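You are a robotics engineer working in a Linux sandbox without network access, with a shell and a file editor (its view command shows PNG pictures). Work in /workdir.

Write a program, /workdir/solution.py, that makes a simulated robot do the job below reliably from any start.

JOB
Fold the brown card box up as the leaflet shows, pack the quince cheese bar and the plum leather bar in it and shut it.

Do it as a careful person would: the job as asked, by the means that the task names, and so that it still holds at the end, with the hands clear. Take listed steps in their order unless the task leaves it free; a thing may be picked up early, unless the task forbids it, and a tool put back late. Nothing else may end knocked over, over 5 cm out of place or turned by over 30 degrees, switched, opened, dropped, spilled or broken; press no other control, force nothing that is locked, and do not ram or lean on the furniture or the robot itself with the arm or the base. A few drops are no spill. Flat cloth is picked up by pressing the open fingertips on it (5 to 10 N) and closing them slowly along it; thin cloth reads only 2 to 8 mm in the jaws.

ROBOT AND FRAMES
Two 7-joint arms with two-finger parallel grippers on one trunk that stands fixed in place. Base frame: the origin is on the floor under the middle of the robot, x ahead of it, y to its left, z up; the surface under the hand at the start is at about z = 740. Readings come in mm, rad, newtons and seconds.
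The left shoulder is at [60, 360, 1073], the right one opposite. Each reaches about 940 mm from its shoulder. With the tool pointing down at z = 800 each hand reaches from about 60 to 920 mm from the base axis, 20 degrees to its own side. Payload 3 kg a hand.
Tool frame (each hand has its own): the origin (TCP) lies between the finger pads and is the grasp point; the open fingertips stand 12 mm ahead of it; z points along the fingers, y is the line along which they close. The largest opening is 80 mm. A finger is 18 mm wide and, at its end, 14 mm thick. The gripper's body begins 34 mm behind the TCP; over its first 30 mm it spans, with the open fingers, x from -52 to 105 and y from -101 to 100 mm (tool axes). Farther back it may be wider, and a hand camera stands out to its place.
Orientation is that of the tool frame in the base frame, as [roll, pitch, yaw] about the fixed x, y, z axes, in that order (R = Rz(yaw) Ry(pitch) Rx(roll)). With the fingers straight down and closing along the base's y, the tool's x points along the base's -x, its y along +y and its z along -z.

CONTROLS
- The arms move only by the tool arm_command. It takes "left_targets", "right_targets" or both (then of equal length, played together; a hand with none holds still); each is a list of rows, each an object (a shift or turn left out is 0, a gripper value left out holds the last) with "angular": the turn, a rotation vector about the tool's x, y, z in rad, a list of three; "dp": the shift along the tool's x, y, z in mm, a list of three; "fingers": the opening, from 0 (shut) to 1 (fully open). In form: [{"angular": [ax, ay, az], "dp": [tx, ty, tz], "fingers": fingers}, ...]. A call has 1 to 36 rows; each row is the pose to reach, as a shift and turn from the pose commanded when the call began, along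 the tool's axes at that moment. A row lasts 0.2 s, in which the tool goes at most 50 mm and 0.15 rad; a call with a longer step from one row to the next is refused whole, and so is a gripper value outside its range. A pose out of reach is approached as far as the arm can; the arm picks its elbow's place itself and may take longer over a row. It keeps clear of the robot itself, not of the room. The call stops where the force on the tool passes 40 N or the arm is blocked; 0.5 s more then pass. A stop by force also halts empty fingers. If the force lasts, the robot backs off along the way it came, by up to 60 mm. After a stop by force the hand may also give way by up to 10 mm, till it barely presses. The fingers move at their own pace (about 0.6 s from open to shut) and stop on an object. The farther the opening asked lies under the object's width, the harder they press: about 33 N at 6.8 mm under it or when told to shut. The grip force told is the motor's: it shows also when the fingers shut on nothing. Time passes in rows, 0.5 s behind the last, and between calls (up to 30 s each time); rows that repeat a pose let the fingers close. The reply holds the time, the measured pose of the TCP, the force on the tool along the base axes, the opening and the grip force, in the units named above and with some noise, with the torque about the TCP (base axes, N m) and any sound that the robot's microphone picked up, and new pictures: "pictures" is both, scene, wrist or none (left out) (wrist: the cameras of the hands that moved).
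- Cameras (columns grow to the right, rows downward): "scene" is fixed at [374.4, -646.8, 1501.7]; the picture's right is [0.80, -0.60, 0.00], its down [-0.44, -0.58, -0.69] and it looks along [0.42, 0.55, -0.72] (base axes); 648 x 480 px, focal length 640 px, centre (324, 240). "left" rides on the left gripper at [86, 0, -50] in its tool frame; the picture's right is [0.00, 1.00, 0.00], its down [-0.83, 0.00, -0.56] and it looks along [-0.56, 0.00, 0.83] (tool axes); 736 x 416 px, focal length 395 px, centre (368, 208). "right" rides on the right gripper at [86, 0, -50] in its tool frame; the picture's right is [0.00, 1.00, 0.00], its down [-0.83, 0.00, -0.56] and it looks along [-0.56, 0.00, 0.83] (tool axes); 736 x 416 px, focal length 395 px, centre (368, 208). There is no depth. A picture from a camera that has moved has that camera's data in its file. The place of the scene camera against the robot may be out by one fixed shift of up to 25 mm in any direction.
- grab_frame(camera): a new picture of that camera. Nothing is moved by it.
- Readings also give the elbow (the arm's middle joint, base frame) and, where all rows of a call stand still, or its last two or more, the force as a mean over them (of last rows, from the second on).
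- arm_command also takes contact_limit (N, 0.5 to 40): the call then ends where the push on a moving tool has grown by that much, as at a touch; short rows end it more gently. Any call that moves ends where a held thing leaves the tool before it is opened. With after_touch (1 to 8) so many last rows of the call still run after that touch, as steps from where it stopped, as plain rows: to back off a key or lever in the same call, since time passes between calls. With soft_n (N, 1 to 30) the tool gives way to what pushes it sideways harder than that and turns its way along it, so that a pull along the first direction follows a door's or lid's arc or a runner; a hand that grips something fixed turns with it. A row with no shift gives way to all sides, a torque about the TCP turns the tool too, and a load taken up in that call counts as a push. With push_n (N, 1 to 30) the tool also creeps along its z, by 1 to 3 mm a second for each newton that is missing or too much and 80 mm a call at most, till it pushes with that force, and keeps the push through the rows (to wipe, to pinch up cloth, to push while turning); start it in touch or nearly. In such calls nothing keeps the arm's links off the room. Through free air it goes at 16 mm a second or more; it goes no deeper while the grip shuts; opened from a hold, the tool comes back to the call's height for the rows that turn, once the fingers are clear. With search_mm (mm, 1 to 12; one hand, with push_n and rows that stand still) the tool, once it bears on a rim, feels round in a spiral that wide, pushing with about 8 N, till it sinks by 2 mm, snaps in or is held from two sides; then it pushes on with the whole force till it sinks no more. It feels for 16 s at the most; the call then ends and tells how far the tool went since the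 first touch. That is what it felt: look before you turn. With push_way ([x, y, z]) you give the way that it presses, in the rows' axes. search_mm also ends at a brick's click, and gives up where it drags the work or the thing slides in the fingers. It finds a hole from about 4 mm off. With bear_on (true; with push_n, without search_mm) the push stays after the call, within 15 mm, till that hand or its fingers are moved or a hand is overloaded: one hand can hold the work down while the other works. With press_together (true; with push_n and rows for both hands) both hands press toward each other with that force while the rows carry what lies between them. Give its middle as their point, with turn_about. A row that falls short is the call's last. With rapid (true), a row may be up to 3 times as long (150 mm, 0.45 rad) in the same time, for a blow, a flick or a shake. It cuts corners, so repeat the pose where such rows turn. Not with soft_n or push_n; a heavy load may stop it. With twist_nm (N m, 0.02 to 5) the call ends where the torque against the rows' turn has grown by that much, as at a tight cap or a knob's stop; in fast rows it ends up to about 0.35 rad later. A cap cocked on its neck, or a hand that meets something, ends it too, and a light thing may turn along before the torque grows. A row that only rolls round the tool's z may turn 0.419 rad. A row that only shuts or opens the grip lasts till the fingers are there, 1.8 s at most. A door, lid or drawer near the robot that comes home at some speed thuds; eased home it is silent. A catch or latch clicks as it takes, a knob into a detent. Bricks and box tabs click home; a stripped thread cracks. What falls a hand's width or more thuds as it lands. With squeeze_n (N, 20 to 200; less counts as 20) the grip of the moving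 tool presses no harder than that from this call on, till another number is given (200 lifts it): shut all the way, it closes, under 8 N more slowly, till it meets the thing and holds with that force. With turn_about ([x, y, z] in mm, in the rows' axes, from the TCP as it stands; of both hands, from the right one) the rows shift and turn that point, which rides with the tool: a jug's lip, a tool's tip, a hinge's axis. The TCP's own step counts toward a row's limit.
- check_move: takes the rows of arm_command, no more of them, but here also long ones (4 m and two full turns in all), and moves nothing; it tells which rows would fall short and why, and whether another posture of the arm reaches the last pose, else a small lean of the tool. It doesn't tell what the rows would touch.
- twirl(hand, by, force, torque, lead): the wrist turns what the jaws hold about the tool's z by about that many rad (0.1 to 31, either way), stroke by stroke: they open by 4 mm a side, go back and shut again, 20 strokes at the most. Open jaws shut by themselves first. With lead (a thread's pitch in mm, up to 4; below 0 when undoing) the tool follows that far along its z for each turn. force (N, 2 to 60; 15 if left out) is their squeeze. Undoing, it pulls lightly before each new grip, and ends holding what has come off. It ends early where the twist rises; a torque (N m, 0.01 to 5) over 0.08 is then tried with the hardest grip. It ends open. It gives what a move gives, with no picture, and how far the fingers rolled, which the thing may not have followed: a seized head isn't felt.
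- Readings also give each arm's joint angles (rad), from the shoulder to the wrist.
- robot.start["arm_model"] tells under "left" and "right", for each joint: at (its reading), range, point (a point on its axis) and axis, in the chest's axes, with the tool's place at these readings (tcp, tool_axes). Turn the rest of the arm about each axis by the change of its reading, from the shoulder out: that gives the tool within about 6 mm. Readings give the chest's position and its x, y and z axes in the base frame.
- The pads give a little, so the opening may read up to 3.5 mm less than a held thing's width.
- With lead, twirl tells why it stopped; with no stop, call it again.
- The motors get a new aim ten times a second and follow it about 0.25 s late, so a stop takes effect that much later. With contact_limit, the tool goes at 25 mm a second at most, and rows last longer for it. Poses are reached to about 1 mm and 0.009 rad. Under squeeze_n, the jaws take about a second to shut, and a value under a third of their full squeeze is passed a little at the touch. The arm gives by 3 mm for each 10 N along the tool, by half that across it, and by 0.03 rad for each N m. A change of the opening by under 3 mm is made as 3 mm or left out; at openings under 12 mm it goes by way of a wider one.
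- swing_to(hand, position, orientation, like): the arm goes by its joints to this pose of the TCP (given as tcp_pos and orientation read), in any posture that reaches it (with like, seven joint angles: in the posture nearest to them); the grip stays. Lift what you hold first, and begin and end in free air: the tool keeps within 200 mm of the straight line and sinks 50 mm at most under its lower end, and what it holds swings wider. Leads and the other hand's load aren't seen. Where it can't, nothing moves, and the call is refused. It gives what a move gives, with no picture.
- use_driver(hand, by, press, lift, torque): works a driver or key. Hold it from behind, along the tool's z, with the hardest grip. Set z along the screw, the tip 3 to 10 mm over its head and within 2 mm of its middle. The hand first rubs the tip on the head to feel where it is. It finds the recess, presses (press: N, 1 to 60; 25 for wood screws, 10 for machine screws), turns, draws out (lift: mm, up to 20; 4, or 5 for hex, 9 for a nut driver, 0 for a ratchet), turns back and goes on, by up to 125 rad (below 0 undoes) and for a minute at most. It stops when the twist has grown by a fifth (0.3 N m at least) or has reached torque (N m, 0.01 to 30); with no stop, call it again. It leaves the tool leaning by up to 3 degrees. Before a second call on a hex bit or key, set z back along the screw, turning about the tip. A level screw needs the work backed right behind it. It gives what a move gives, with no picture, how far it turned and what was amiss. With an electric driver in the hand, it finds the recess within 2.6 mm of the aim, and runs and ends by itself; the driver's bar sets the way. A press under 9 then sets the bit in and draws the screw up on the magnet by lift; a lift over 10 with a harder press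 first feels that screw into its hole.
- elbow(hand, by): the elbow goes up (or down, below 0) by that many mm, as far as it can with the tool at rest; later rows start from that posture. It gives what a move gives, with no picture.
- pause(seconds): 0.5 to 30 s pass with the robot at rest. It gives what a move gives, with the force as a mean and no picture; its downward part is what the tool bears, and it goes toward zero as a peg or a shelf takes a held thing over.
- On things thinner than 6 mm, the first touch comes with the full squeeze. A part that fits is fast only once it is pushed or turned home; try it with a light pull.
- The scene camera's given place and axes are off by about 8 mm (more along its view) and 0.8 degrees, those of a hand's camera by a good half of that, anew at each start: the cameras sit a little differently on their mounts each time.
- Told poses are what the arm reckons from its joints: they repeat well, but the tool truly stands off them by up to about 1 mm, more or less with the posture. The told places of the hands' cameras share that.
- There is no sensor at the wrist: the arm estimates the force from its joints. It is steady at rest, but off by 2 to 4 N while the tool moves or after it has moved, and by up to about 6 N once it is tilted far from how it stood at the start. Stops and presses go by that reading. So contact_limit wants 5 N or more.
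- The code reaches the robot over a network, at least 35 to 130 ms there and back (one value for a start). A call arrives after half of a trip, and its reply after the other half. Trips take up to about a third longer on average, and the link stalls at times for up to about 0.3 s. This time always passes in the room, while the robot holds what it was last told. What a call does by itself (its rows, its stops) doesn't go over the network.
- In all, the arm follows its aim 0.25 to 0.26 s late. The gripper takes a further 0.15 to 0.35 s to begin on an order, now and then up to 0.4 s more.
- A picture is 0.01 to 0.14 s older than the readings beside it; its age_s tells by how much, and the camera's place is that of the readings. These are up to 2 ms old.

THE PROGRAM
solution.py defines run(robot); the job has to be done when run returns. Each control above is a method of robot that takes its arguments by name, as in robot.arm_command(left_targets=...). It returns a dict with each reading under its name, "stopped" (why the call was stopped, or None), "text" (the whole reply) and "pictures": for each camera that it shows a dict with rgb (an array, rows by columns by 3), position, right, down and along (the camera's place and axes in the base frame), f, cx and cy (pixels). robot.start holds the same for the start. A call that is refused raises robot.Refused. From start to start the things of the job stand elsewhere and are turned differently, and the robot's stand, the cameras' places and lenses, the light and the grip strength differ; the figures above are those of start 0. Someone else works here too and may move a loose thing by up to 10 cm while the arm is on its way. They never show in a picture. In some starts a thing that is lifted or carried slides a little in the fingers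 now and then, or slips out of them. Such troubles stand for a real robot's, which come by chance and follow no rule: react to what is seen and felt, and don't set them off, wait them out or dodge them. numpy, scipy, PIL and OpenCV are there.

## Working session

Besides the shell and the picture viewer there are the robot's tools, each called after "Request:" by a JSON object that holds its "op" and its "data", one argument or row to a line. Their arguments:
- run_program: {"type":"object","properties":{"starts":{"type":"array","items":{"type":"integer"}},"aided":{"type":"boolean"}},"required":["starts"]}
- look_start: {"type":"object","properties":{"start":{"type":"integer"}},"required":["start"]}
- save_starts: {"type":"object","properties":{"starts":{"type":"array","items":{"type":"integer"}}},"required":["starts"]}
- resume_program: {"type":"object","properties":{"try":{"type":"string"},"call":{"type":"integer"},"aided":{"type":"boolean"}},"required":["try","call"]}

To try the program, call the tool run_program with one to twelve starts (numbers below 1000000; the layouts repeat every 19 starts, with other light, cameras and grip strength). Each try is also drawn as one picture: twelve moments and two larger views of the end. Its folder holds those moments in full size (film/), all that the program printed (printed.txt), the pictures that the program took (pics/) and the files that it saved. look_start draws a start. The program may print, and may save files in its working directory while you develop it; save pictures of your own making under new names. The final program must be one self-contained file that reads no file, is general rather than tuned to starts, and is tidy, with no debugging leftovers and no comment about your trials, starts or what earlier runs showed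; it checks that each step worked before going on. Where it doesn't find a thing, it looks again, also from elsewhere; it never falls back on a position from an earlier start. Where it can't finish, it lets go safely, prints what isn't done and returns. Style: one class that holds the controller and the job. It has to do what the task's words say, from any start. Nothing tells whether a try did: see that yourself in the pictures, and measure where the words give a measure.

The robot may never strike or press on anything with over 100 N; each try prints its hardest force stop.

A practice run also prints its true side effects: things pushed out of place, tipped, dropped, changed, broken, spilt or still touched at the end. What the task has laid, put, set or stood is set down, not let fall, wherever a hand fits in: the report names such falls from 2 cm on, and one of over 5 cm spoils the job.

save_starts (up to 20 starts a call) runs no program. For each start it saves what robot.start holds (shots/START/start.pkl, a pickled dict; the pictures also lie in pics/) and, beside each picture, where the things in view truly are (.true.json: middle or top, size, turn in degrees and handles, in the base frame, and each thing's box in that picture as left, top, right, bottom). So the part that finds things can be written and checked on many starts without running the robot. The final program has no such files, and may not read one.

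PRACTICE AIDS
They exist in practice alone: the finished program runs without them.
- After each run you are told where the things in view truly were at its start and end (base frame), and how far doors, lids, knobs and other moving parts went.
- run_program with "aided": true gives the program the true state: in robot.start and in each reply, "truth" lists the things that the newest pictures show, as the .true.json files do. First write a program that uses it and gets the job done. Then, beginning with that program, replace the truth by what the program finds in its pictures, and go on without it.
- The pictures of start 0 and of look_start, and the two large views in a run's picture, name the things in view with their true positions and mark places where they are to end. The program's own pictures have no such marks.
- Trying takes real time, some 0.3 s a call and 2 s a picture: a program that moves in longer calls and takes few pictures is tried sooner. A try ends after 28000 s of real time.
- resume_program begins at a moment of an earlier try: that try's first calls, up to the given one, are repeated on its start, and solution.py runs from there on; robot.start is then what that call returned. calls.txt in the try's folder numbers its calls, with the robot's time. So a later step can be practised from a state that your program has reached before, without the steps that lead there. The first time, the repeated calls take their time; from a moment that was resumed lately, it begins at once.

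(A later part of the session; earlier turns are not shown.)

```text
While the front wall is not raised: the right hand fell short
  !! 186 right hand out of reach, approached as far as the arm can: row 18 (row 18: joint 1, 5 at its end (1 is at the shoulder); short by 15.0 mm and 0.052 rad)
While the front wall is not raised: the right hand fell short
Given up: the front wall is not raised. Not done: folding the tray, folding the lid, packing and shutting

start 6: the program ran to its end; ended at 499 s after 247 calls; force stops 2, the hardest at 40 N; side effects: sk quince bar on the floor; picture: runs/042_start6/film.png
truly, at the start (base frame, mm): brown card box middle [675.0, -325.0, 741.0], turned 157.0 degrees; quince cheese bar middle [661.0, -36.0, 750.0], turned -21.0 degrees; brown card box inside top [675.0, -326.0, 743.0], turned 157.0 degrees; plum leather bar middle [848.0, -23.0, 750.0], turned -107.0 degrees; brown card box right back ear middle [526.0, -382.0, 741.0], turned to 0.0 degrees (shut 90.0, open 0.0); brown card box back wall middle [632.0, -427.0, 741.0], turned to -0.0 degrees (shut 90.0, open 0.0); brown card box right lid wing middle [493.0, -486.0, 741.0], turned to 0.0 degrees (shut 90.0, open 0.0); brown card box right side middle [569.0, -280.0, 741.0], turned to 0.0 degrees (shut 90.0, open 0.0); brown card box lid middle [592.0, -524.0, 741.0], turned to -0.0 degrees (shut 90.0, open 0.0); brown card box right front ear middle [613.0, -176.0, 741.0], turned to -0.0 degrees (shut 90.0, open 0.0); brown card box left back ear middle [739.0, -471.0, 741.0], turned to 0.0 degrees (shut 90.0, open 0.0); brown card box lid flap middle [552.0, -617.0, 741.0], turned to 0.0 degrees (shut 90.0, open 0.0); brown card box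 left lid wing middle [688.0, -568.0, 741.0], turned to 0.0 degrees (shut 90.0, open 0.0); brown card box left side middle [782.0, -370.0, 741.0], turned to 0.0 degrees (shut 90.0, open 0.0); brown card box front wall middle [718.0, -223.0, 741.0], turned to -0.0 degrees (shut 90.0, open 0.0); brown card box inner wall middle [739.0, -173.0, 741.0], turned to -0.0 degrees (shut 90.0, open 0.0)
truly, at the end (base frame, mm): brown card box middle [588.0, -65.0, 742.0], turned 0.0 degrees; brown card box inside top [588.0, -63.0, 743.0], turned 0.0 degrees; plum leather bar middle [785.0, 282.0, 750.0], turned -90.0 degrees; brown card box inner wall middle [588.0, -197.0, 784.0], turned to 40.5 degrees (shut 90.0, open 0.0); brown card box wall top middle [588.0, -200.0, 758.0], turned to 42.8 degrees (shut 90.0, open 0.0); brown card box left front ear middle [520.0, -155.0, 770.0], turned to 76.4 degrees (shut 90.0, open 0.0); brown card box front wall middle [588.0, -175.0, 748.0], turned to 16.4 degrees (shut 90.0, open 0.0); brown card box right front ear middle [654.0, -152.0, 770.0], turned to 82.4 degrees (shut 90.0, open 0.0); brown card box left lid wing middle [482.0, 154.0, 742.0], turned to 0.3 degrees (shut 90.0, open 0.0); brown card box lid middle [588.0, 151.0, 741.0], turned to 0.0 degrees (shut 90.0, open 0.0); brown card box right lid wing middle [693.0, 154.0, 742.0], turned to 0.5 degrees (shut 90.0, open 0.0); brown card box left side middle [492.0, -65.0, 765.0], turned to 81.2 degrees (shut 90.0, open 0.0); brown card box right side middle [683.0, -65.0, 765.0], turned to 80.8 degrees (shut 90.0, open 0.0)
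truly, parts that move: brown card box right back ear turns from 90 (shut) to 0 (open) degrees: 0 at the start, -6.2 to 146.7 on the way, 82.5 at the end; brown card box back wall turns from 90 (shut) to 0 (open) degrees: -0 at the start, -1 to 3.1 on the way, -0 at the end; brown card box right lid wing turns from 90 (shut) to 0 (open) degrees: 0 at the start, 0 to 0.5 on the way, 0.5 at the end; brown card box right side turns from 90 (shut) to 0 (open) degrees: 0 at the start, 0 to 137.5 on the way, 80.8 at the end; brown card box lid turns from 90 (shut) to 0 (open) degrees: -0 at the start, -0.1 to 3.1 on the way, 0 at the end; brown card box right front ear turns from 90 (shut) to 0 (open) degrees: -0 at the start, -6.2 to 147.1 on the way, 82.4 at the end; brown card box left back ear turns from 90 (shut) to 0 (open) degrees: 0 at the start, -7 to 147.4 on the way, 82.6 at the end; brown card box lid flap turns from 90 (shut) to 0 (open) degrees: 0 at the start, 0 to 0.1 on the way, 0.1 at the end
survey t29 edge 522 end 350 err 1.1 0.7 -0.0
ok c65 t130 a side bent | s-=50
ok c72 t147 a side stand | s-=80
ok c87 t184 a side bent | s+=50
  !! 90 stopped in row 7 (right hand): the force on the tool passed its limit at 40 N (the readings are from after the stop); the commanded pose is now the measured one
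While a side does not stand: the right hand was stopped: stopped in row 7 (right hand): the force on the tool passed its limit at 40 N (the readings are from after the stop); the commanded pose is now the measured one
ok c106 t222 a side stand | s+=81
ok c134 t283 ears are not folded in | e-+=84 e++=84
ok c156 t334 ears are not folded in | e--=84 e+-=84
ok c167 t359 front wall raised | front=28
  !! 181 stopped in row 1 (left hand): the force on the tool passed its limit at 40 N (the readings are from after the stop); the commanded pose is now the measured one
While the front wall is not locked: the right hand was stopped: stopped in row 1 (left hand): the force on the tool passed its limit at 40 N (the readings are from after the stop); the commanded pose is now the measured one
  look 186 r t394 sh0.54 (65 -56 -179.8) front=60 err x-0.1 y1.4 yaw0.2 front9.6 BAD
  look 188 r t396 sh0.72 (66 -55 -179.9) front=57 err x0.6 y2.4 yaw0.1 front6.5 BAD
  look 195 r t407 sh0.47 (67 -72 -179.8)  err x1.5 y-14.5 yaw0.2 BAD
  look 197 r t409 sh0.68 (66 -70 180.0)  err x0.8 y-12.9 yaw-0.0 BAD
While the front wall is not locked: the box has moved
  look 201 r t417 sh0.76 (66 -71 -180.0) front=66 err x0.6 y-14.0 yaw0.0 front16.7 BAD
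While the front wall is not locked: the box has moved
  look 206 r t425 sh0.55 (66 -56 -179.7) front=60 err x0.6 y1.4 yaw0.3 front9.9 BAD
  look 208 r t427 sh0.57 (65 -71 -180.0) front=96 err x0.4 y-13.6 yaw0.0 front46.8 BAD
  look 210 r t429 sh0.60 (66 -69 -179.9) front=88 err x0.8 y-12.0 yaw0.1 front38.2 BAD
  look 212 r t431 sh0.64 (66 -66 -179.9) front=83 err x0.9 y-8.8 yaw0.1 front33.3 BAD
  look 214 r t433 sh0.79 (66 -61 -179.9) front=85 err x1.3 y-3.7 yaw0.1 front35.2 BAD
ok c214 t433 front wall locked | front=50 top=51 inner=48
While the back wall is not raised: the left hand has no hold of the card
  !! 220 heard: thud
While the back wall is not raised: the left hand has no hold of the card
While the back wall is not raised: the left hand has no hold of the card
While the back wall is not raised: the left hand has no hold of the card
Given up: the back wall is not raised. Not done: folding the lid, packing and shutting

start 7: the program ran to its end; ended at 523 s after 259 calls; force stops 1, the hardest at 40 N; side effects: none; picture: runs/042_start7/film.png
truly, at the start (base frame, mm): brown card box middle [701.0, -188.0, 741.0], turned -178.0 degrees; quince cheese bar middle [660.0, 140.0, 750.0], turned -129.0 degrees; brown card box inside top [701.0, -190.0, 743.0], turned -178.0 degrees; plum leather bar middle [881.0, 165.0, 750.0], turned 116.0 degrees; brown card box right back ear middle [590.0, -303.0, 741.0], turned to 0.0 degrees (shut 90.0, open 0.0); brown card box right side middle [585.0, -193.0, 741.0], turned to 0.0 degrees (shut 90.0, open 0.0); brown card box back wall middle [705.0, -299.0, 741.0], turned to -0.0 degrees (shut 90.0, open 0.0); brown card box right lid wing middle [604.0, -412.0, 741.0], turned to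 0.0 degrees (shut 90.0, open 0.0); brown card box lid middle [710.0, -404.0, 741.0], turned to 0.0 degrees (shut 90.0, open 0.0); brown card box right front ear middle [581.0, -81.0, 741.0], turned to -0.0 degrees (shut 90.0, open 0.0); brown card box left back ear middle [821.0, -294.0, 741.0], turned to 0.0 degrees (shut 90.0, open 0.0); brown card box front wall middle [696.0, -78.0, 741.0], turned to -0.0 degrees (shut 90.0, open 0.0); brown card box left side middle [816.0, -184.0, 741.0], turned to 0.0 degrees (shut 90.0, open 0.0); brown card box left lid wing middle [815.0, -403.0, 741.0], turned to 0.0 degrees (shut 90.0, open 0.0); brown card box wall top middle [695.0, -50.0, 741.0], turned to -0.0 degrees (shut 90.0, open 0.0); brown card box lid flap middle [714.0, -505.0, 741.0], turned to 0.0 degrees (shut 90.0, open 0.0)
truly, at the end (base frame, mm): brown card box middle [588.0, -30.0, 742.0], turned 1.0 degrees; quince cheese bar middle [701.0, 325.0, 750.0], turned -90.0 degrees; brown card box inside top [588.0, -28.0, 743.0], turned 1.0 degrees; plum leather bar middle [785.0, 325.0, 750.0], turned 90.0 degrees; brown card box lid flap middle [585.0, 287.0, 742.0], turned to 0.0 degrees (shut 90.0, open 0.0); brown card box lid middle [586.0, 186.0, 741.0], turned to 0.1 degrees (shut 90.0, open 0.0); brown card box left lid wing middle [480.0, 189.0, 742.0], turned to 0.3 degrees (shut 90.0, open 0.0); brown card box wall top middle [589.0, -153.0, 776.0], turned to 52.4 degrees (shut 90.0, open 0.0); brown card box inner wall middle [589.0, -133.0, 792.0], turned to 54.3 degrees (shut 90.0, open 0.0); brown card box right lid wing middle [691.0, 191.0, 742.0], turned to 0.4 degrees (shut 90.0, open 0.0); brown card box front wall middle [589.0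, -135.0, 757.0], turned to 40.4 degrees (shut 90.0, open 0.0); brown card box left front ear middle [523.0, -117.0, 769.0], turned to 83.7 degrees (shut 90.0, open 0.0); brown card box right front ear middle [655.0, -116.0, 769.0], turned to 83.3 degrees (shut 90.0, open 0.0); brown card box back wall middle [587.0, 81.0, 742.0], turned to -0.2 degrees (shut 90.0, open 0.0); brown card box left back ear middle [519.0, 55.0, 769.0], turned to 84.1 degrees (shut 90.0, open 0.0); brown card box right back ear middle [655.0, 57.0, 769.0], turned to 83.7 degrees (shut 90.0, open 0.0)
truly, parts that move: brown card box right back ear turns from 90 (shut) to 0 (open) degrees: 0 at the start, -9.7 to 146.9 on the way, 83.7 at the end; brown card box right side turns from 90 (shut) to 0 (open) degrees: 0 at the start, 0 to 139.2 on the way, 81.9 at the end; brown card box back wall turns from 90 (shut) to 0 (open) degrees: -0 at the start, -1 to 0.7 on the way, -0.2 at the end; brown card box right lid wing turns from 90 (shut) to 0 (open) degrees: 0 at the start, 0 to 0.4 on the way, 0.4 at the end; brown card box lid turns from 90 (shut) to 0 (open) degrees: 0 at the start, -0.1 to 0.8 on the way, 0.1 at the end; brown card box right front ear turns from 90 (shut) to 0 (open) degrees: -0 at the start, -9.8 to 147.1 on the way, 83.3 at the end; brown card box left back ear turns from 90 (shut) to 0 (open) degrees: 0 at the start, -10.3 to 147.7 on the way, 84.1 at the end; brown card box front wall turns from 90 (shut) to 0 (open) degrees: -0 at the start, -3 to 90.5 on the way, 40.4 at the end
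survey t27 edge 522 end 501 err 0.9 0.5 0.4
ok c61 t120 a side bent | s-=50
ok c68 t138 a side stand | s-=82
ok c83 t173 a side bent | s+=50
  !! 86 stopped in row 17 (right hand): the force on the tool passed its limit at 40 N (the readings are from after the stop); the commanded pose is now the measured one
While a side does not stand: the right hand was stopped: stopped in row 17 (right hand): the force on the tool passed its limit at 40 N (the readings are from after the stop); the commanded pose is now the measured one
ok c104 t214 a side stand | s+=82
ok c132 t273 ears are not folded in | e-+=84 e++=84
ok c154 t323 ears are not folded in | e--=84 e+-=84
ok c165 t350 front wall raised | front=28
While the front wall is not locked: its tabs have not clicked
  look 208 l t413 sh0.65 (68 -60 -179.4)  err x0.5 y-0.1 yaw-0.4 BAD
While the front wall is not locked: the right hand fell short
While letting go, the right hand fell short
While the front wall is not locked: the right hand fell short
While letting go, the right hand fell short
While the front wall is not locked: the right hand fell short
While letting go, the right hand fell short
Given up: the front wall is not locked. Not done: folding the tray, folding the lid, packing and shutting

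start 13: the program ran to its end; ended at 449 s after 231 calls; force stops 0; side effects: none; picture: runs/042_start13/film.png
truly, at the start (base frame, mm): brown card box middle [701.0, -147.0, 741.0], turned -174.0 degrees; quince cheese bar middle [667.0, 112.0, 750.0], turned 122.0 degrees; brown card box inside top [701.0, -149.0, 743.0], turned -174.0 degrees; plum leather bar middle [899.0, 167.0, 750.0], turned -5.0 degrees; brown card box right back ear middle [599.0, -270.0, 741.0], turned to 0.0 degrees (shut 90.0, open 0.0); brown card box right lid wing middle [621.0, -377.0, 741.0], turned to 0.0 degrees (shut 90.0, open 0.0); brown card box right side middle [586.0, -160.0, 741.0], turned to 0.0 degrees (shut 90.0, open 0.0); brown card box back wall middle [713.0, -258.0, 741.0], turned to -0.0 degrees (shut 90.0, open 0.0); brown card box lid middle [725.0, -362.0, 741.0], turned to 0.0 degrees (shut 90.0, open 0.0); brown card box right front ear middle [574.0, -49.0, 741.0], turned to -0.0 degrees (shut 90.0, open 0.0); brown card box lid flap middle [736.0, -463.0, 741.0], turned to 0.0 degrees (shut 90.0, open 0.0); brown card box left back ear middle [828.0, -244.0, 741.0], turned to 0.0 degrees (shut 90.0, open 0.0); brown card box left lid wing middle [830.0, -354.0, 741.0], turned to 0.0 degrees (shut 90.0, open 0.0); brown card box front wall middle [689.0, -37.0, 741.0], turned to -0.0 degrees (shut 90.0, open 0.0); brown card box left side middle [816.0, -135.0, 741.0], turned to 0.0 degrees (shut 90.0, open 0.0); brown card box wall top middle [686.0, -10.0, 741.0], turned to -0.0 degrees (shut 90.0, open 0.0)
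truly, at the end (base frame, mm): brown card box middle [623.0, -63.0, 742.0], turned -2.0 degrees; quince cheese bar middle [748.0, 325.0, 750.0], turned 90.0 degrees; brown card box inside top [623.0, -62.0, 743.0], turned -2.0 degrees; plum leather bar middle [833.0, 325.0, 750.0], turned -90.0 degrees; brown card box wall top middle [619.0, -187.0, 776.0], turned to 47.6 degrees (shut 90.0, open 0.0); brown card box inner wall middle [620.0, -168.0, 794.0], turned to 55.3 degrees (shut 90.0, open 0.0); brown card box left front ear middle [553.0, -147.0, 770.0], turned to 83.9 degrees (shut 90.0, open 0.0); brown card box front wall middle [620.0, -168.0, 757.0], turned to 40.3 degrees (shut 90.0, open 0.0); brown card box left lid wing middle [525.0, 159.0, 742.0], turned to 0.1 degrees (shut 90.0, open 0.0); brown card box lid middle [630.0, 153.0, 741.0], turned to 0.0 degrees (shut 90.0, open 0.0); brown card box right front ear middle [689.0, -152.0, 771.0], turned to 83.3 degrees (shut 90.0, open 0.0); brown card box right lid wing middle [736.0, 153.0, 742.0], turned to 0.1 degrees (shut 90.0, open 0.0); brown card box left side middle [527.0, -60.0, 765.0], turned to 79.5 degrees (shut 90.0, open 0.0)
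truly, parts that move: brown card box right back ear turns from 90 (shut) to 0 (open) degrees: 0 at the start, -2 to 146.9 on the way, 66.5 at the end; brown card box right lid wing turns from 90 (shut) to 0 (open) degrees: 0 at the start, 0 to 0.1 on the way, 0.1 at the end; brown card box right side turns from 90 (shut) to 0 (open) degrees: 0 at the start, 0 to 135.3 on the way, 78 at the end; brown card box back wall turns from 90 (shut) to 0 (open) degrees: -0 at the start, -1.2 to 0.6 on the way, -0 at the end; brown card box lid turns from 90 (shut) to 0 (open) degrees: 0 at the start, -0.1 to 0.9 on the way, 0 at the end; brown card box right front ear turns from 90 (shut) to 0 (open) degrees: -0 at the start, -2 to 146.7 on the way, 83.3 at the end; brown card box lid flap turns from 90 (shut) to 0 (open) degrees: 0 at the start, 0 to 0 on the way, 0 at the end; brown card box left back ear turns from 90 (shut) to 0 (open) degrees: 0 at the start, -1.9 to 147.4 on the way, 80.1 at the end
survey t27 edge 569 end 497 err -1.4 -0.9 0.2
ok c55 t110 a side bent | s-=50
ok c62 t128 a side stand | s-=79
ok c77 t163 a side bent | s+=50
ok c84 t181 a side stand | s+=79
ok c112 t239 ears are not folded in | e-+=84 e++=84
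ok c134 t290 ears are not folded in | e--=84 e+-=84
ok c145 t316 front wall raised | front=29
While the front wall is not locked: its tabs have not clicked
  look 183 l t376 sh0.59 (63 -63 179.1)  err x-1.2 y-0.6 yaw0.1 BAD
While the front wall is not locked: the box has moved
  look 201 l t402 sh0.58 (65 -60 179.9)  err x-1.4 y-0.0 yaw-0.1 BAD
While the front wall is not locked: the box has moved
  look 220 l t431 sh0.60 (65 -61 179.2)  err x-1.9 y-0.5 yaw-0.8 BAD
While the front wall is not locked: the box has moved
Given up: the front wall is not locked. Not done: folding the tray, folding the lid, packing and shutting

start 14: the program ran to its end; ended at 529 s after 288 calls; force stops 0; side effects: none; picture: runs/042_start14/film.png
truly, at the start (base frame, mm): brown card box middle [729.0, -227.0, 741.0], turned -179.0 degrees; quince cheese bar middle [818.0, 205.0, 750.0], turned -9.0 degrees; brown card box inside top [729.0, -229.0, 743.0], turned -179.0 degrees; plum leather bar middle [890.0, 91.0, 750.0], turned -19.0 degrees; brown card box right side middle [613.0, -229.0, 741.0], turned to 0.0 degrees (shut 90.0, open 0.0); brown card box right back ear middle [615.0, -339.0, 741.0], turned to 0.0 degrees (shut 90.0, open 0.0); brown card box right front ear middle [612.0, -116.0, 741.0], turned to -0.0 degrees (shut 90.0, open 0.0); brown card box back wall middle [730.0, -338.0, 741.0], turned to -0.0 degrees (shut 90.0, open 0.0); brown card box right lid wing middle [626.0, -448.0, 741.0], turned to 0.0 degrees (shut 90.0, open 0.0); brown card box front wall middle [727.0, -116.0, 741.0], turned to -0.0 degrees (shut 90.0, open 0.0); brown card box wall top middle [727.0, -89.0, 741.0], turned to -0.0 degrees (shut 90.0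, open 0.0); brown card box inner wall middle [726.0, -62.0, 741.0], turned to 0.0 degrees (shut 90.0, open 0.0); brown card box lid middle [732.0, -443.0, 741.0], turned to 0.0 degrees (shut 90.0, open 0.0); brown card box left side middle [844.0, -225.0, 741.0], turned to 0.0 degrees (shut 90.0, open 0.0); brown card box left back ear middle [846.0, -336.0, 741.0], turned to 0.0 degrees (shut 90.0, open 0.0); brown card box left front ear middle [843.0, -113.0, 741.0], turned to -0.0 degrees (shut 90.0, open 0.0)
truly, at the end (base frame, mm): brown card box middle [571.0, -67.0, 742.0], turned -1.0 degrees; brown card box inside top [571.0, -65.0, 743.0], turned -1.0 degrees; brown card box inner wall middle [568.0, -187.0, 780.0], turned to 62.0 degrees (shut 90.0, open 0.0); brown card box wall top middle [568.0, -201.0, 759.0], turned to 50.9 degrees (shut 90.0, open 0.0); brown card box front wall middle [568.0, -177.0, 749.0], turned to 17.0 degrees (shut 90.0, open 0.0); brown card box left front ear middle [502.0, -152.0, 770.0], turned to 83.1 degrees (shut 90.0, open 0.0); brown card box right front ear middle [637.0, -155.0, 771.0], turned to 83.3 degrees (shut 90.0, open 0.0); brown card box lid middle [577.0, 149.0, 741.0], turned to 0.0 degrees (shut 90.0, open 0.0); brown card box left lid wing middle [471.0, 155.0, 742.0], turned to 0.1 degrees (shut 90.0, open 0.0); brown card box right lid wing middle [682.0, 149.0, 742.0], turned to 0.4 degrees (shut 90.0, open 0.0); brown card box left side middle [476.0, -65.0, 765.0], turned to 80.8 degrees (shut 90.0, open 0.0); brown card box right side middle [667.0, -70.0, 765.0], turned to 78.7 degrees (shut 90.0, open 0.0)
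truly, parts that move: brown card box right side turns from 90 (shut) to 0 (open) degrees: 0 at the start, 0 to 138.2 on the way, 78.7 at the end; brown card box right back ear turns from 90 (shut) to 0 (open) degrees: 0 at the start, -7.7 to 147 on the way, 66.6 at the end; brown card box right front ear turns from 90 (shut) to 0 (open) degrees: -0 at the start, -7.7 to 146.8 on the way, 83.3 at the end; brown card box back wall turns from 90 (shut) to 0 (open) degrees: -0 at the start, -1.6 to 1.5 on the way, -0 at the end; brown card box right lid wing turns from 90 (shut) to 0 (open) degrees: 0 at the start, 0 to 0.5 on the way, 0.4 at the end; brown card box front wall turns from 90 (shut) to 0 (open) degrees: -0 at the start, -2 to 90.6 on the way, 17 at the end; brown card box wall top turns from 90 (shut) to 0 (open) degrees: -0 at the start, -0 to 97.7 on the way, 50.9 at the end; brown card box inner wall turns from 90 (shut) to 0 (open) degrees: 0 at the start, 0 to 112.3 on the way, 62 at the end
survey t27 edge 521 end 450 err 0.0 -1.0 -0.3
ok c61 t121 a side bent | s-=50
ok c68 t138 a side stand | s-=81
ok c83 t175 a side bent | s+=50
ok c90 t192 a side stand | s+=80
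ok c118 t250 ears are not folded in | e-+=83 e++=84
ok c140 t300 ears are not folded in | e--=84 e+-=84
ok c151 t326 front wall raised | front=28
While the front wall is not locked: its tabs have not clicked
  look 194 l t389 sh0.59 (67 -63 179.2)  err x0.9 y-0.5 yaw0.2 BAD
While the front wall is not locked: its tabs have not clicked
  look 228 r t441 sh0.61 (56 -54 178.5) front=96 err x-1.7 y-40.3 yaw-0.5 front78.0 BAD
  look 241 l t458 sh0.60 (67 -61 179.6)  err x-0.4 y-1.5 yaw-0.4 BAD
While the front wall is not locked: its tabs have not clicked
  look 277 l t513 sh0.59 (60 -67 179.2)  err x-0.2 y-1.2 yaw0.2 BAD
While the front wall is not locked: the box has moved
Given up: the front wall is not locked. Not done: folding the tray, folding the lid, packing and shutting

start 15: the program ran to its end; ended at 826 s after 446 calls; force stops 1, the hardest at 40 N; side effects: none; picture: runs/042_start15/film.png
truly, at the start (base frame, mm): brown card box middle [716.0, -325.0, 741.0], turned 177.0 degrees; quince cheese bar middle [699.0, 141.0, 750.0], turned -130.0 degrees; brown card box inside top [716.0, -327.0, 743.0], turned 177.0 degrees; plum leather bar middle [646.0, -64.0, 750.0], turned 0.0 degrees; brown card box right back ear middle [595.0, -429.0, 741.0], turned to 0.0 degrees (shut 90.0, open 0.0); brown card box right side middle [601.0, -319.0, 741.0], turned to 0.0 degrees (shut 90.0, open 0.0); brown card box right lid wing middle [599.0, -538.0, 741.0], turned to 0.0 degrees (shut 90.0, open 0.0); brown card box back wall middle [710.0, -436.0, 741.0], turned to -0.0 degrees (shut 90.0, open 0.0); brown card box right front ear middle [607.0, -206.0, 741.0], turned to -0.0 degrees (shut 90.0, open 0.0); brown card box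 lid middle [705.0, -541.0, 741.0], turned to 0.0 degrees (shut 90.0, open 0.0); brown card box front wall middle [722.0, -214.0, 741.0], turned to -0.0 degrees (shut 90.0, open 0.0); brown card box lid flap middle [699.0, -642.0, 741.0], turned to 0.0 degrees (shut 90.0, open 0.0); brown card box wall top middle [724.0, -187.0, 741.0], turned to -0.0 degrees (shut 90.0, open 0.0); brown card box left back ear middle [826.0, -441.0, 741.0], turned to 0.0 degrees (shut 90.0, open 0.0); brown card box left side middle [832.0, -331.0, 741.0], turned to 0.0 degrees (shut 90.0, open 0.0); brown card box inner wall middle [725.0, -160.0, 741.0], turned to 0.0 degrees (shut 90.0, open 0.0)
truly, at the end (base frame, mm): brown card box wall top middle [610.0, 284.0, 790.0], turned to 81.4 degrees (shut 90.0, open 0.0); brown card box front wall middle [610.0, 288.0, 766.0], turned to 89.5 degrees (shut 90.0, open 0.0); brown card box inner wall middle [610.0, 280.0, 767.0], turned to 97.7 degrees (shut 90.0, open 0.0); brown card box lid flap middle [610.0, 277.0, 766.0], turned to 89.0 degrees (shut 90.0, open 0.0); brown card box lid middle [612.0, 196.0, 788.0], turned to 91.3 degrees (shut 90.0, open 0.0); brown card box right lid wing middle [527.0, 196.0, 769.0], turned to 94.6 degrees (shut 90.0, open 0.0); brown card box right side middle [520.0, 198.0, 766.0], turned to 89.3 degrees (shut 90.0, open 0.0); brown card box left side middle [704.0, 203.0, 766.0], turned to 89.7 degrees (shut 90.0, open 0.0); brown card box back wall middle [615.0, 114.0, 766.0], turned to 90.0 degrees (shut 90.0, open 0.0)
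truly, parts that move: brown card box right back ear turns from 90 (shut) to 0 (open) degrees: 0 at the start, -6.4 to 146.7 on the way, 89.6 at the end; brown card box right side turns from 90 (shut) to 0 (open) degrees: 0 at the start, 0 to 137.6 on the way, 89.3 at the end; brown card box right lid wing turns from 90 (shut) to 0 (open) degrees: 0 at the start, 0 to 160.5 on the way, 94.6 at the end; brown card box back wall turns from 90 (shut) to 0 (open) degrees: -0 at the start, -1 to 90.5 on the way, 90 at the end; brown card box right front ear turns from 90 (shut) to 0 (open) degrees: -0 at the start, -6.4 to 146.8 on the way, 89.6 at the end; brown card box lid turns from 90 (shut) to 0 (open) degrees: 0 at the start, -2.3 to 91.3 on the way, 91.3 at the end; brown card box front wall turns from 90 (shut) to 0 (open) degrees: -0 at the start, -1.8 to 90.6 on the way, 89.5 at the end; brown card box lid flap turns from 90 (shut) to 0 (open) degrees: 0 at the start, 0 to 108 on the way, 89 at the end
sh0.47 (65 -103 179.7) front=24 err x-0.7 y-43.8 yaw0.7 front3.1 BAD
  look 218 l t416 sh0.60 (66 -59 179.9)  err x0.0 y0.4 yaw0.9 BAD
  look 225 r t425 sh0.58 (66 -57 179.4)  err x0.4 y2.5 yaw0.4 BAD
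  look 227 r t427 sh0.63 (66 -56 179.6)  err x0.0 y3.1 yaw0.6 BAD
  look 229 r t429 sh0.64 (66 -54 179.6)  err x-0.1 y4.8 yaw0.6 BAD
  look 231 r t430 sh0.65 (66 -102 179.7)  err x-0.4 y-42.8 yaw0.7 BAD
  look 233 r t432 sh0.63 (66 -100 179.7)  err x-0.4 y-41.4 yaw0.7 BAD
  look 235 r t434 sh0.69 (65 -99 179.7)  err x-0.6 y-40.4 yaw0.7 BAD
While the front wall is not locked: the box has moved
  look 239 r t443 sh0.47 (65 -104 179.6) front=25 err x-0.9 y-43.7 yaw0.6 front3.7 BAD
  look 243 r t447 sh0.71 (66 -56 179.6) front=21 err x0.3 y3.6 yaw0.6 front-0.5 BAD
  look 245 l t450 sh0.61 (66 -59 179.8)  err x0.1 y0.9 yaw0.8 BAD
  look 252 r t460 sh0.56 (67 -56 179.3)  err x-0.2 y3.9 yaw0.3 BAD
  look 254 r t462 sh0.65 (66 -55 179.6)  err x-0.7 y5.1 yaw0.6 BAD
While the front wall is not locked: its tabs have not clicked
ok c287 t511 front wall locked | front=90 top=74 inner=104 s-=89 e-+=90 s+=90 e++=90
ok c298 t534 back wall raised | back=32
  !! 303 heard: click, click
ok c312 t567 lid lie flat | top=81 inner=98 back=0
ok c329 t600 flap bent | flap=47
  look 331 l t601 sh0.96 (49 -127 178.0) w+=7 err x-0.4 y1.6 yaw-0.0 w+6.2 BAD
  look 338 l t612 sh0.96 (86 -125 179.6) w+=8 err x-0.3 y1.7 yaw-0.4 w+7.3 BAD
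ok c344 t627 a wing bent | w+=50
  !! 347 stopped in row 10 (left hand): the force on the tool passed its limit at 40 N (the readings are from after the stop); the commanded pose is now the measured one
While a wing does not stand: the left hand was stopped: stopped in row 10 (left hand): the force on the tool passed its limit at 40 N (the readings are from after the stop); the commanded pose is now the measured one
ok c356 t655 a wing stand | w+=95
  look 359 r t659 sh1.00 (96 -127 177.0) w-=0 err x-0.1 y4.2 yaw0.0 w--0.6 BAD
  look 366 r t677 sh0.77 (86 85 0.2) w-=4 err x-3.3 y3.6 yaw0.2 w-3.6 BAD
  look 372 r t694 sh0.78 (85 87 0.3) w-=49 err x-2.5 y5.3 yaw0.3 w--1.5 BAD
ok c372 t694 a wing bent | w-=50
  look 373 r t694 sh0.78 (85 87 0.3) w-=49 err x-2.5 y5.4 yaw0.3 w--1.4 BAD
  look 379 r t712 sh0.68 (86 86 0.9) w-=96 err x-5.7 y3.9 yaw0.9 w-0.8 BAD
ok c379 t712 a wing stand | w-=95
ok c381 t714 box ready for packing | 
ok c397 t735 box ready for packing | 
ok c445 t822 box shut | back=90 lid=91 flap=89 e--=90 e+-=90
The box is folded, packed and shut.

start 17: the program ran to its end; ended at 705 s after 361 calls; force stops 0; side effects: none; picture: runs/042_start17/film.png
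truly, at the start (base frame, mm): brown card box middle [696.0, -177.0, 741.0], turned 179.0 degrees; quince cheese bar middle [634.0, 200.0, 750.0], turned 52.0 degrees; brown card box inside top [696.0, -179.0, 743.0], turned 179.0 degrees; plum leather bar middle [783.0, 111.0, 750.0], turned 42.0 degrees; brown card box right back ear middle [578.0, -285.0, 741.0], turned to 0.0 degrees (shut 90.0, open 0.0); brown card box right side middle [580.0, -175.0, 741.0], turned to 0.0 degrees (shut 90.0, open 0.0); brown card box right lid wing middle [586.0, -394.0, 741.0], turned to 0.0 degrees (shut 90.0, open 0.0); brown card box back wall middle [694.0, -288.0, 741.0], turned to -0.0 degrees (shut 90.0, open 0.0); brown card box right front ear middle [583.0, -62.0, 741.0], turned to -0.0 degrees (shut 90.0, open 0.0); brown card box lid middle [692.0, -393.0, 741.0], turned to 0.0 degrees (shut 90.0, open 0.0); brown card box front wall middle [698.0, -66.0, 741.0], turned to -0.0 degrees (shut 90.0, open 0.0); brown card box inner wall middle [699.0, -12.0, 741.0], turned to 0.0 degrees (shut 90.0, open 0.0); brown card box wall top middle [699.0, -39.0, 741.0], turned to -0.0 degrees (shut 90.0, open 0.0); brown card box left back ear middle [809.0, -289.0, 741.0], turned to 0.0 degrees (shut 90.0, open 0.0); brown card box lid flap middle [690.0, -494.0, 741.0], turned to 0.0 degrees (shut 90.0, open 0.0); brown card box left side middle [812.0, -179.0, 741.0], turned to 0.0 degrees (shut 90.0, open 0.0)
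truly, at the end (base frame, mm): brown card box wall top middle [662.0, 281.0, 790.0], turned to 80.8 degrees (shut 90.0, open 0.0); brown card box front wall middle [662.0, 285.0, 766.0], turned to 89.5 degrees (shut 90.0, open 0.0); brown card box inner wall middle [662.0, 278.0, 767.0], turned to 98.3 degrees (shut 90.0, open 0.0); brown card box lid flap middle [662.0, 273.0, 769.0], turned to 87.4 degrees (shut 90.0, open 0.0); brown card box right lid wing middle [577.0, 194.0, 770.0], turned to 93.5 degrees (shut 90.0, open 0.0); brown card box right side middle [571.0, 197.0, 766.0], turned to 89.2 degrees (shut 90.0, open 0.0); brown card box lid middle [662.0, 191.0, 789.0], turned to 92.4 degrees (shut 90.0, open 0.0); brown card box left side middle [754.0, 199.0, 766.0], turned to 89.6 degrees (shut 90.0, open 0.0); brown card box back wall middle [663.0, 110.0, 766.0], turned to 88.0 degrees (shut 90.0, open 0.0)
truly, parts that move: brown card box right back ear turns from 90 (shut) to 0 (open) degrees: 0 at the start, -4.5 to 146.8 on the way, 89.4 at the end; brown card box right side turns from 90 (shut) to 0 (open) degrees: 0 at the start, 0 to 136.7 on the way, 89.2 at the end; brown card box right lid wing turns from 90 (shut) to 0 (open) degrees: 0 at the start, 0 to 158.7 on the way, 93.5 at the end; brown card box back wall turns from 90 (shut) to 0 (open) degrees: -0 at the start, -0.4 to 90.5 on the way, 88 at the end; brown card box right front ear turns from 90 (shut) to 0 (open) degrees: -0 at the start, -4.5 to 146.7 on the way, 89.6 at the end; brown card box lid turns from 90 (shut) to 0 (open) degrees: 0 at the start, -2.3 to 92.4 on the way, 92.4 at the end; brown card box front wall turns from 90 (shut) to 0 (open) degrees: -0 at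 the start, -2.8 to 90.5 on the way, 89.5 at the end; brown card box inner wall turns from 90 (shut) to 0 (open) degrees: 0 at the start, 0 to 110.6 on the way, 98.3 at the end
survey t26 edge 571 end 498 err -1.8 0.3 -0.5
ok c49 t92 a side bent | s-=50
ok c56 t109 a side stand | s-=80
ok c71 t145 a side bent | s+=50
  look 78 r t163 sh0.90 (104 -181 179.0) s+=65 err x-4.0 y-0.9 yaw-0.0 s+2.0 BAD
ok c91 t190 a side stand | s+=79
ok c119 t247 ears are not folded in | e-+=83 e++=84
ok c141 t298 ears are not folded in | e--=84 e+-=84
ok c159 t333 front wall raised | front=28
While the front wall is not locked: its tabs have not clicked
ok c206 t398 front wall locked | front=90 top=74 inner=105 s-=88 e-+=90 s+=89 e++=90
ok c217 t421 back wall raised | back=31
  !! 222 heard: click, click
ok c231 t453 lid lie flat | top=81 inner=98 back=0
ok c248 t487 flap bent | back=3 flap=46
  look 257 l t499 sh0.80 (84 -126 179.2) w+=7 err x-3.2 y-1.3 yaw-0.8 w+6.4 BAD
  look 263 l t514 sh0.73 (84 -131 179.3) w+=45 err x-3.0 y-5.2 yaw-0.7 w+-4.7 BAD
ok c263 t514 a wing bent | w+=50
  look 264 l t514 sh0.74 (84 -131 179.3) w+=45 err x-2.9 y-5.1 yaw-0.7 w+-4.6 BAD
ok c270 t532 a wing stand | w+=96
  look 280 r t555 sh0.74 (85 88 -0.8) w-=7 err x-1.7 y3.8 yaw-0.8 w-6.8 BAD
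  look 286 r t571 sh0.66 (89 87 -2.2) w-=45 err x-0.2 y4.5 yaw-1.2 w--5.5 BAD
ok c286 t571 a wing bent | w-=50
  look 287 r t571 sh0.67 (89 88 -2.2) w-=45 err x-0.2 y4.6 yaw-1.2 w--5.5 BAD
  look 293 r t589 sh0.62 (86 86 -0.7) w-=95 err x-6.8 y3.1 yaw0.3 w-1.4 BAD
  look 295 r t591 sh0.77 (93 87 -1.7) w-=93 err x-0.3 y4.4 yaw-0.7 w--1.0 BAD
ok c295 t591 a wing stand | w-=94
ok c297 t593 box ready for packing | 
ok c313 t616 box ready for packing | 
ok c360 t700 box shut | back=88 lid=92 flap=87 e--=89 e+-=90
The box is folded, packed and shut.
```

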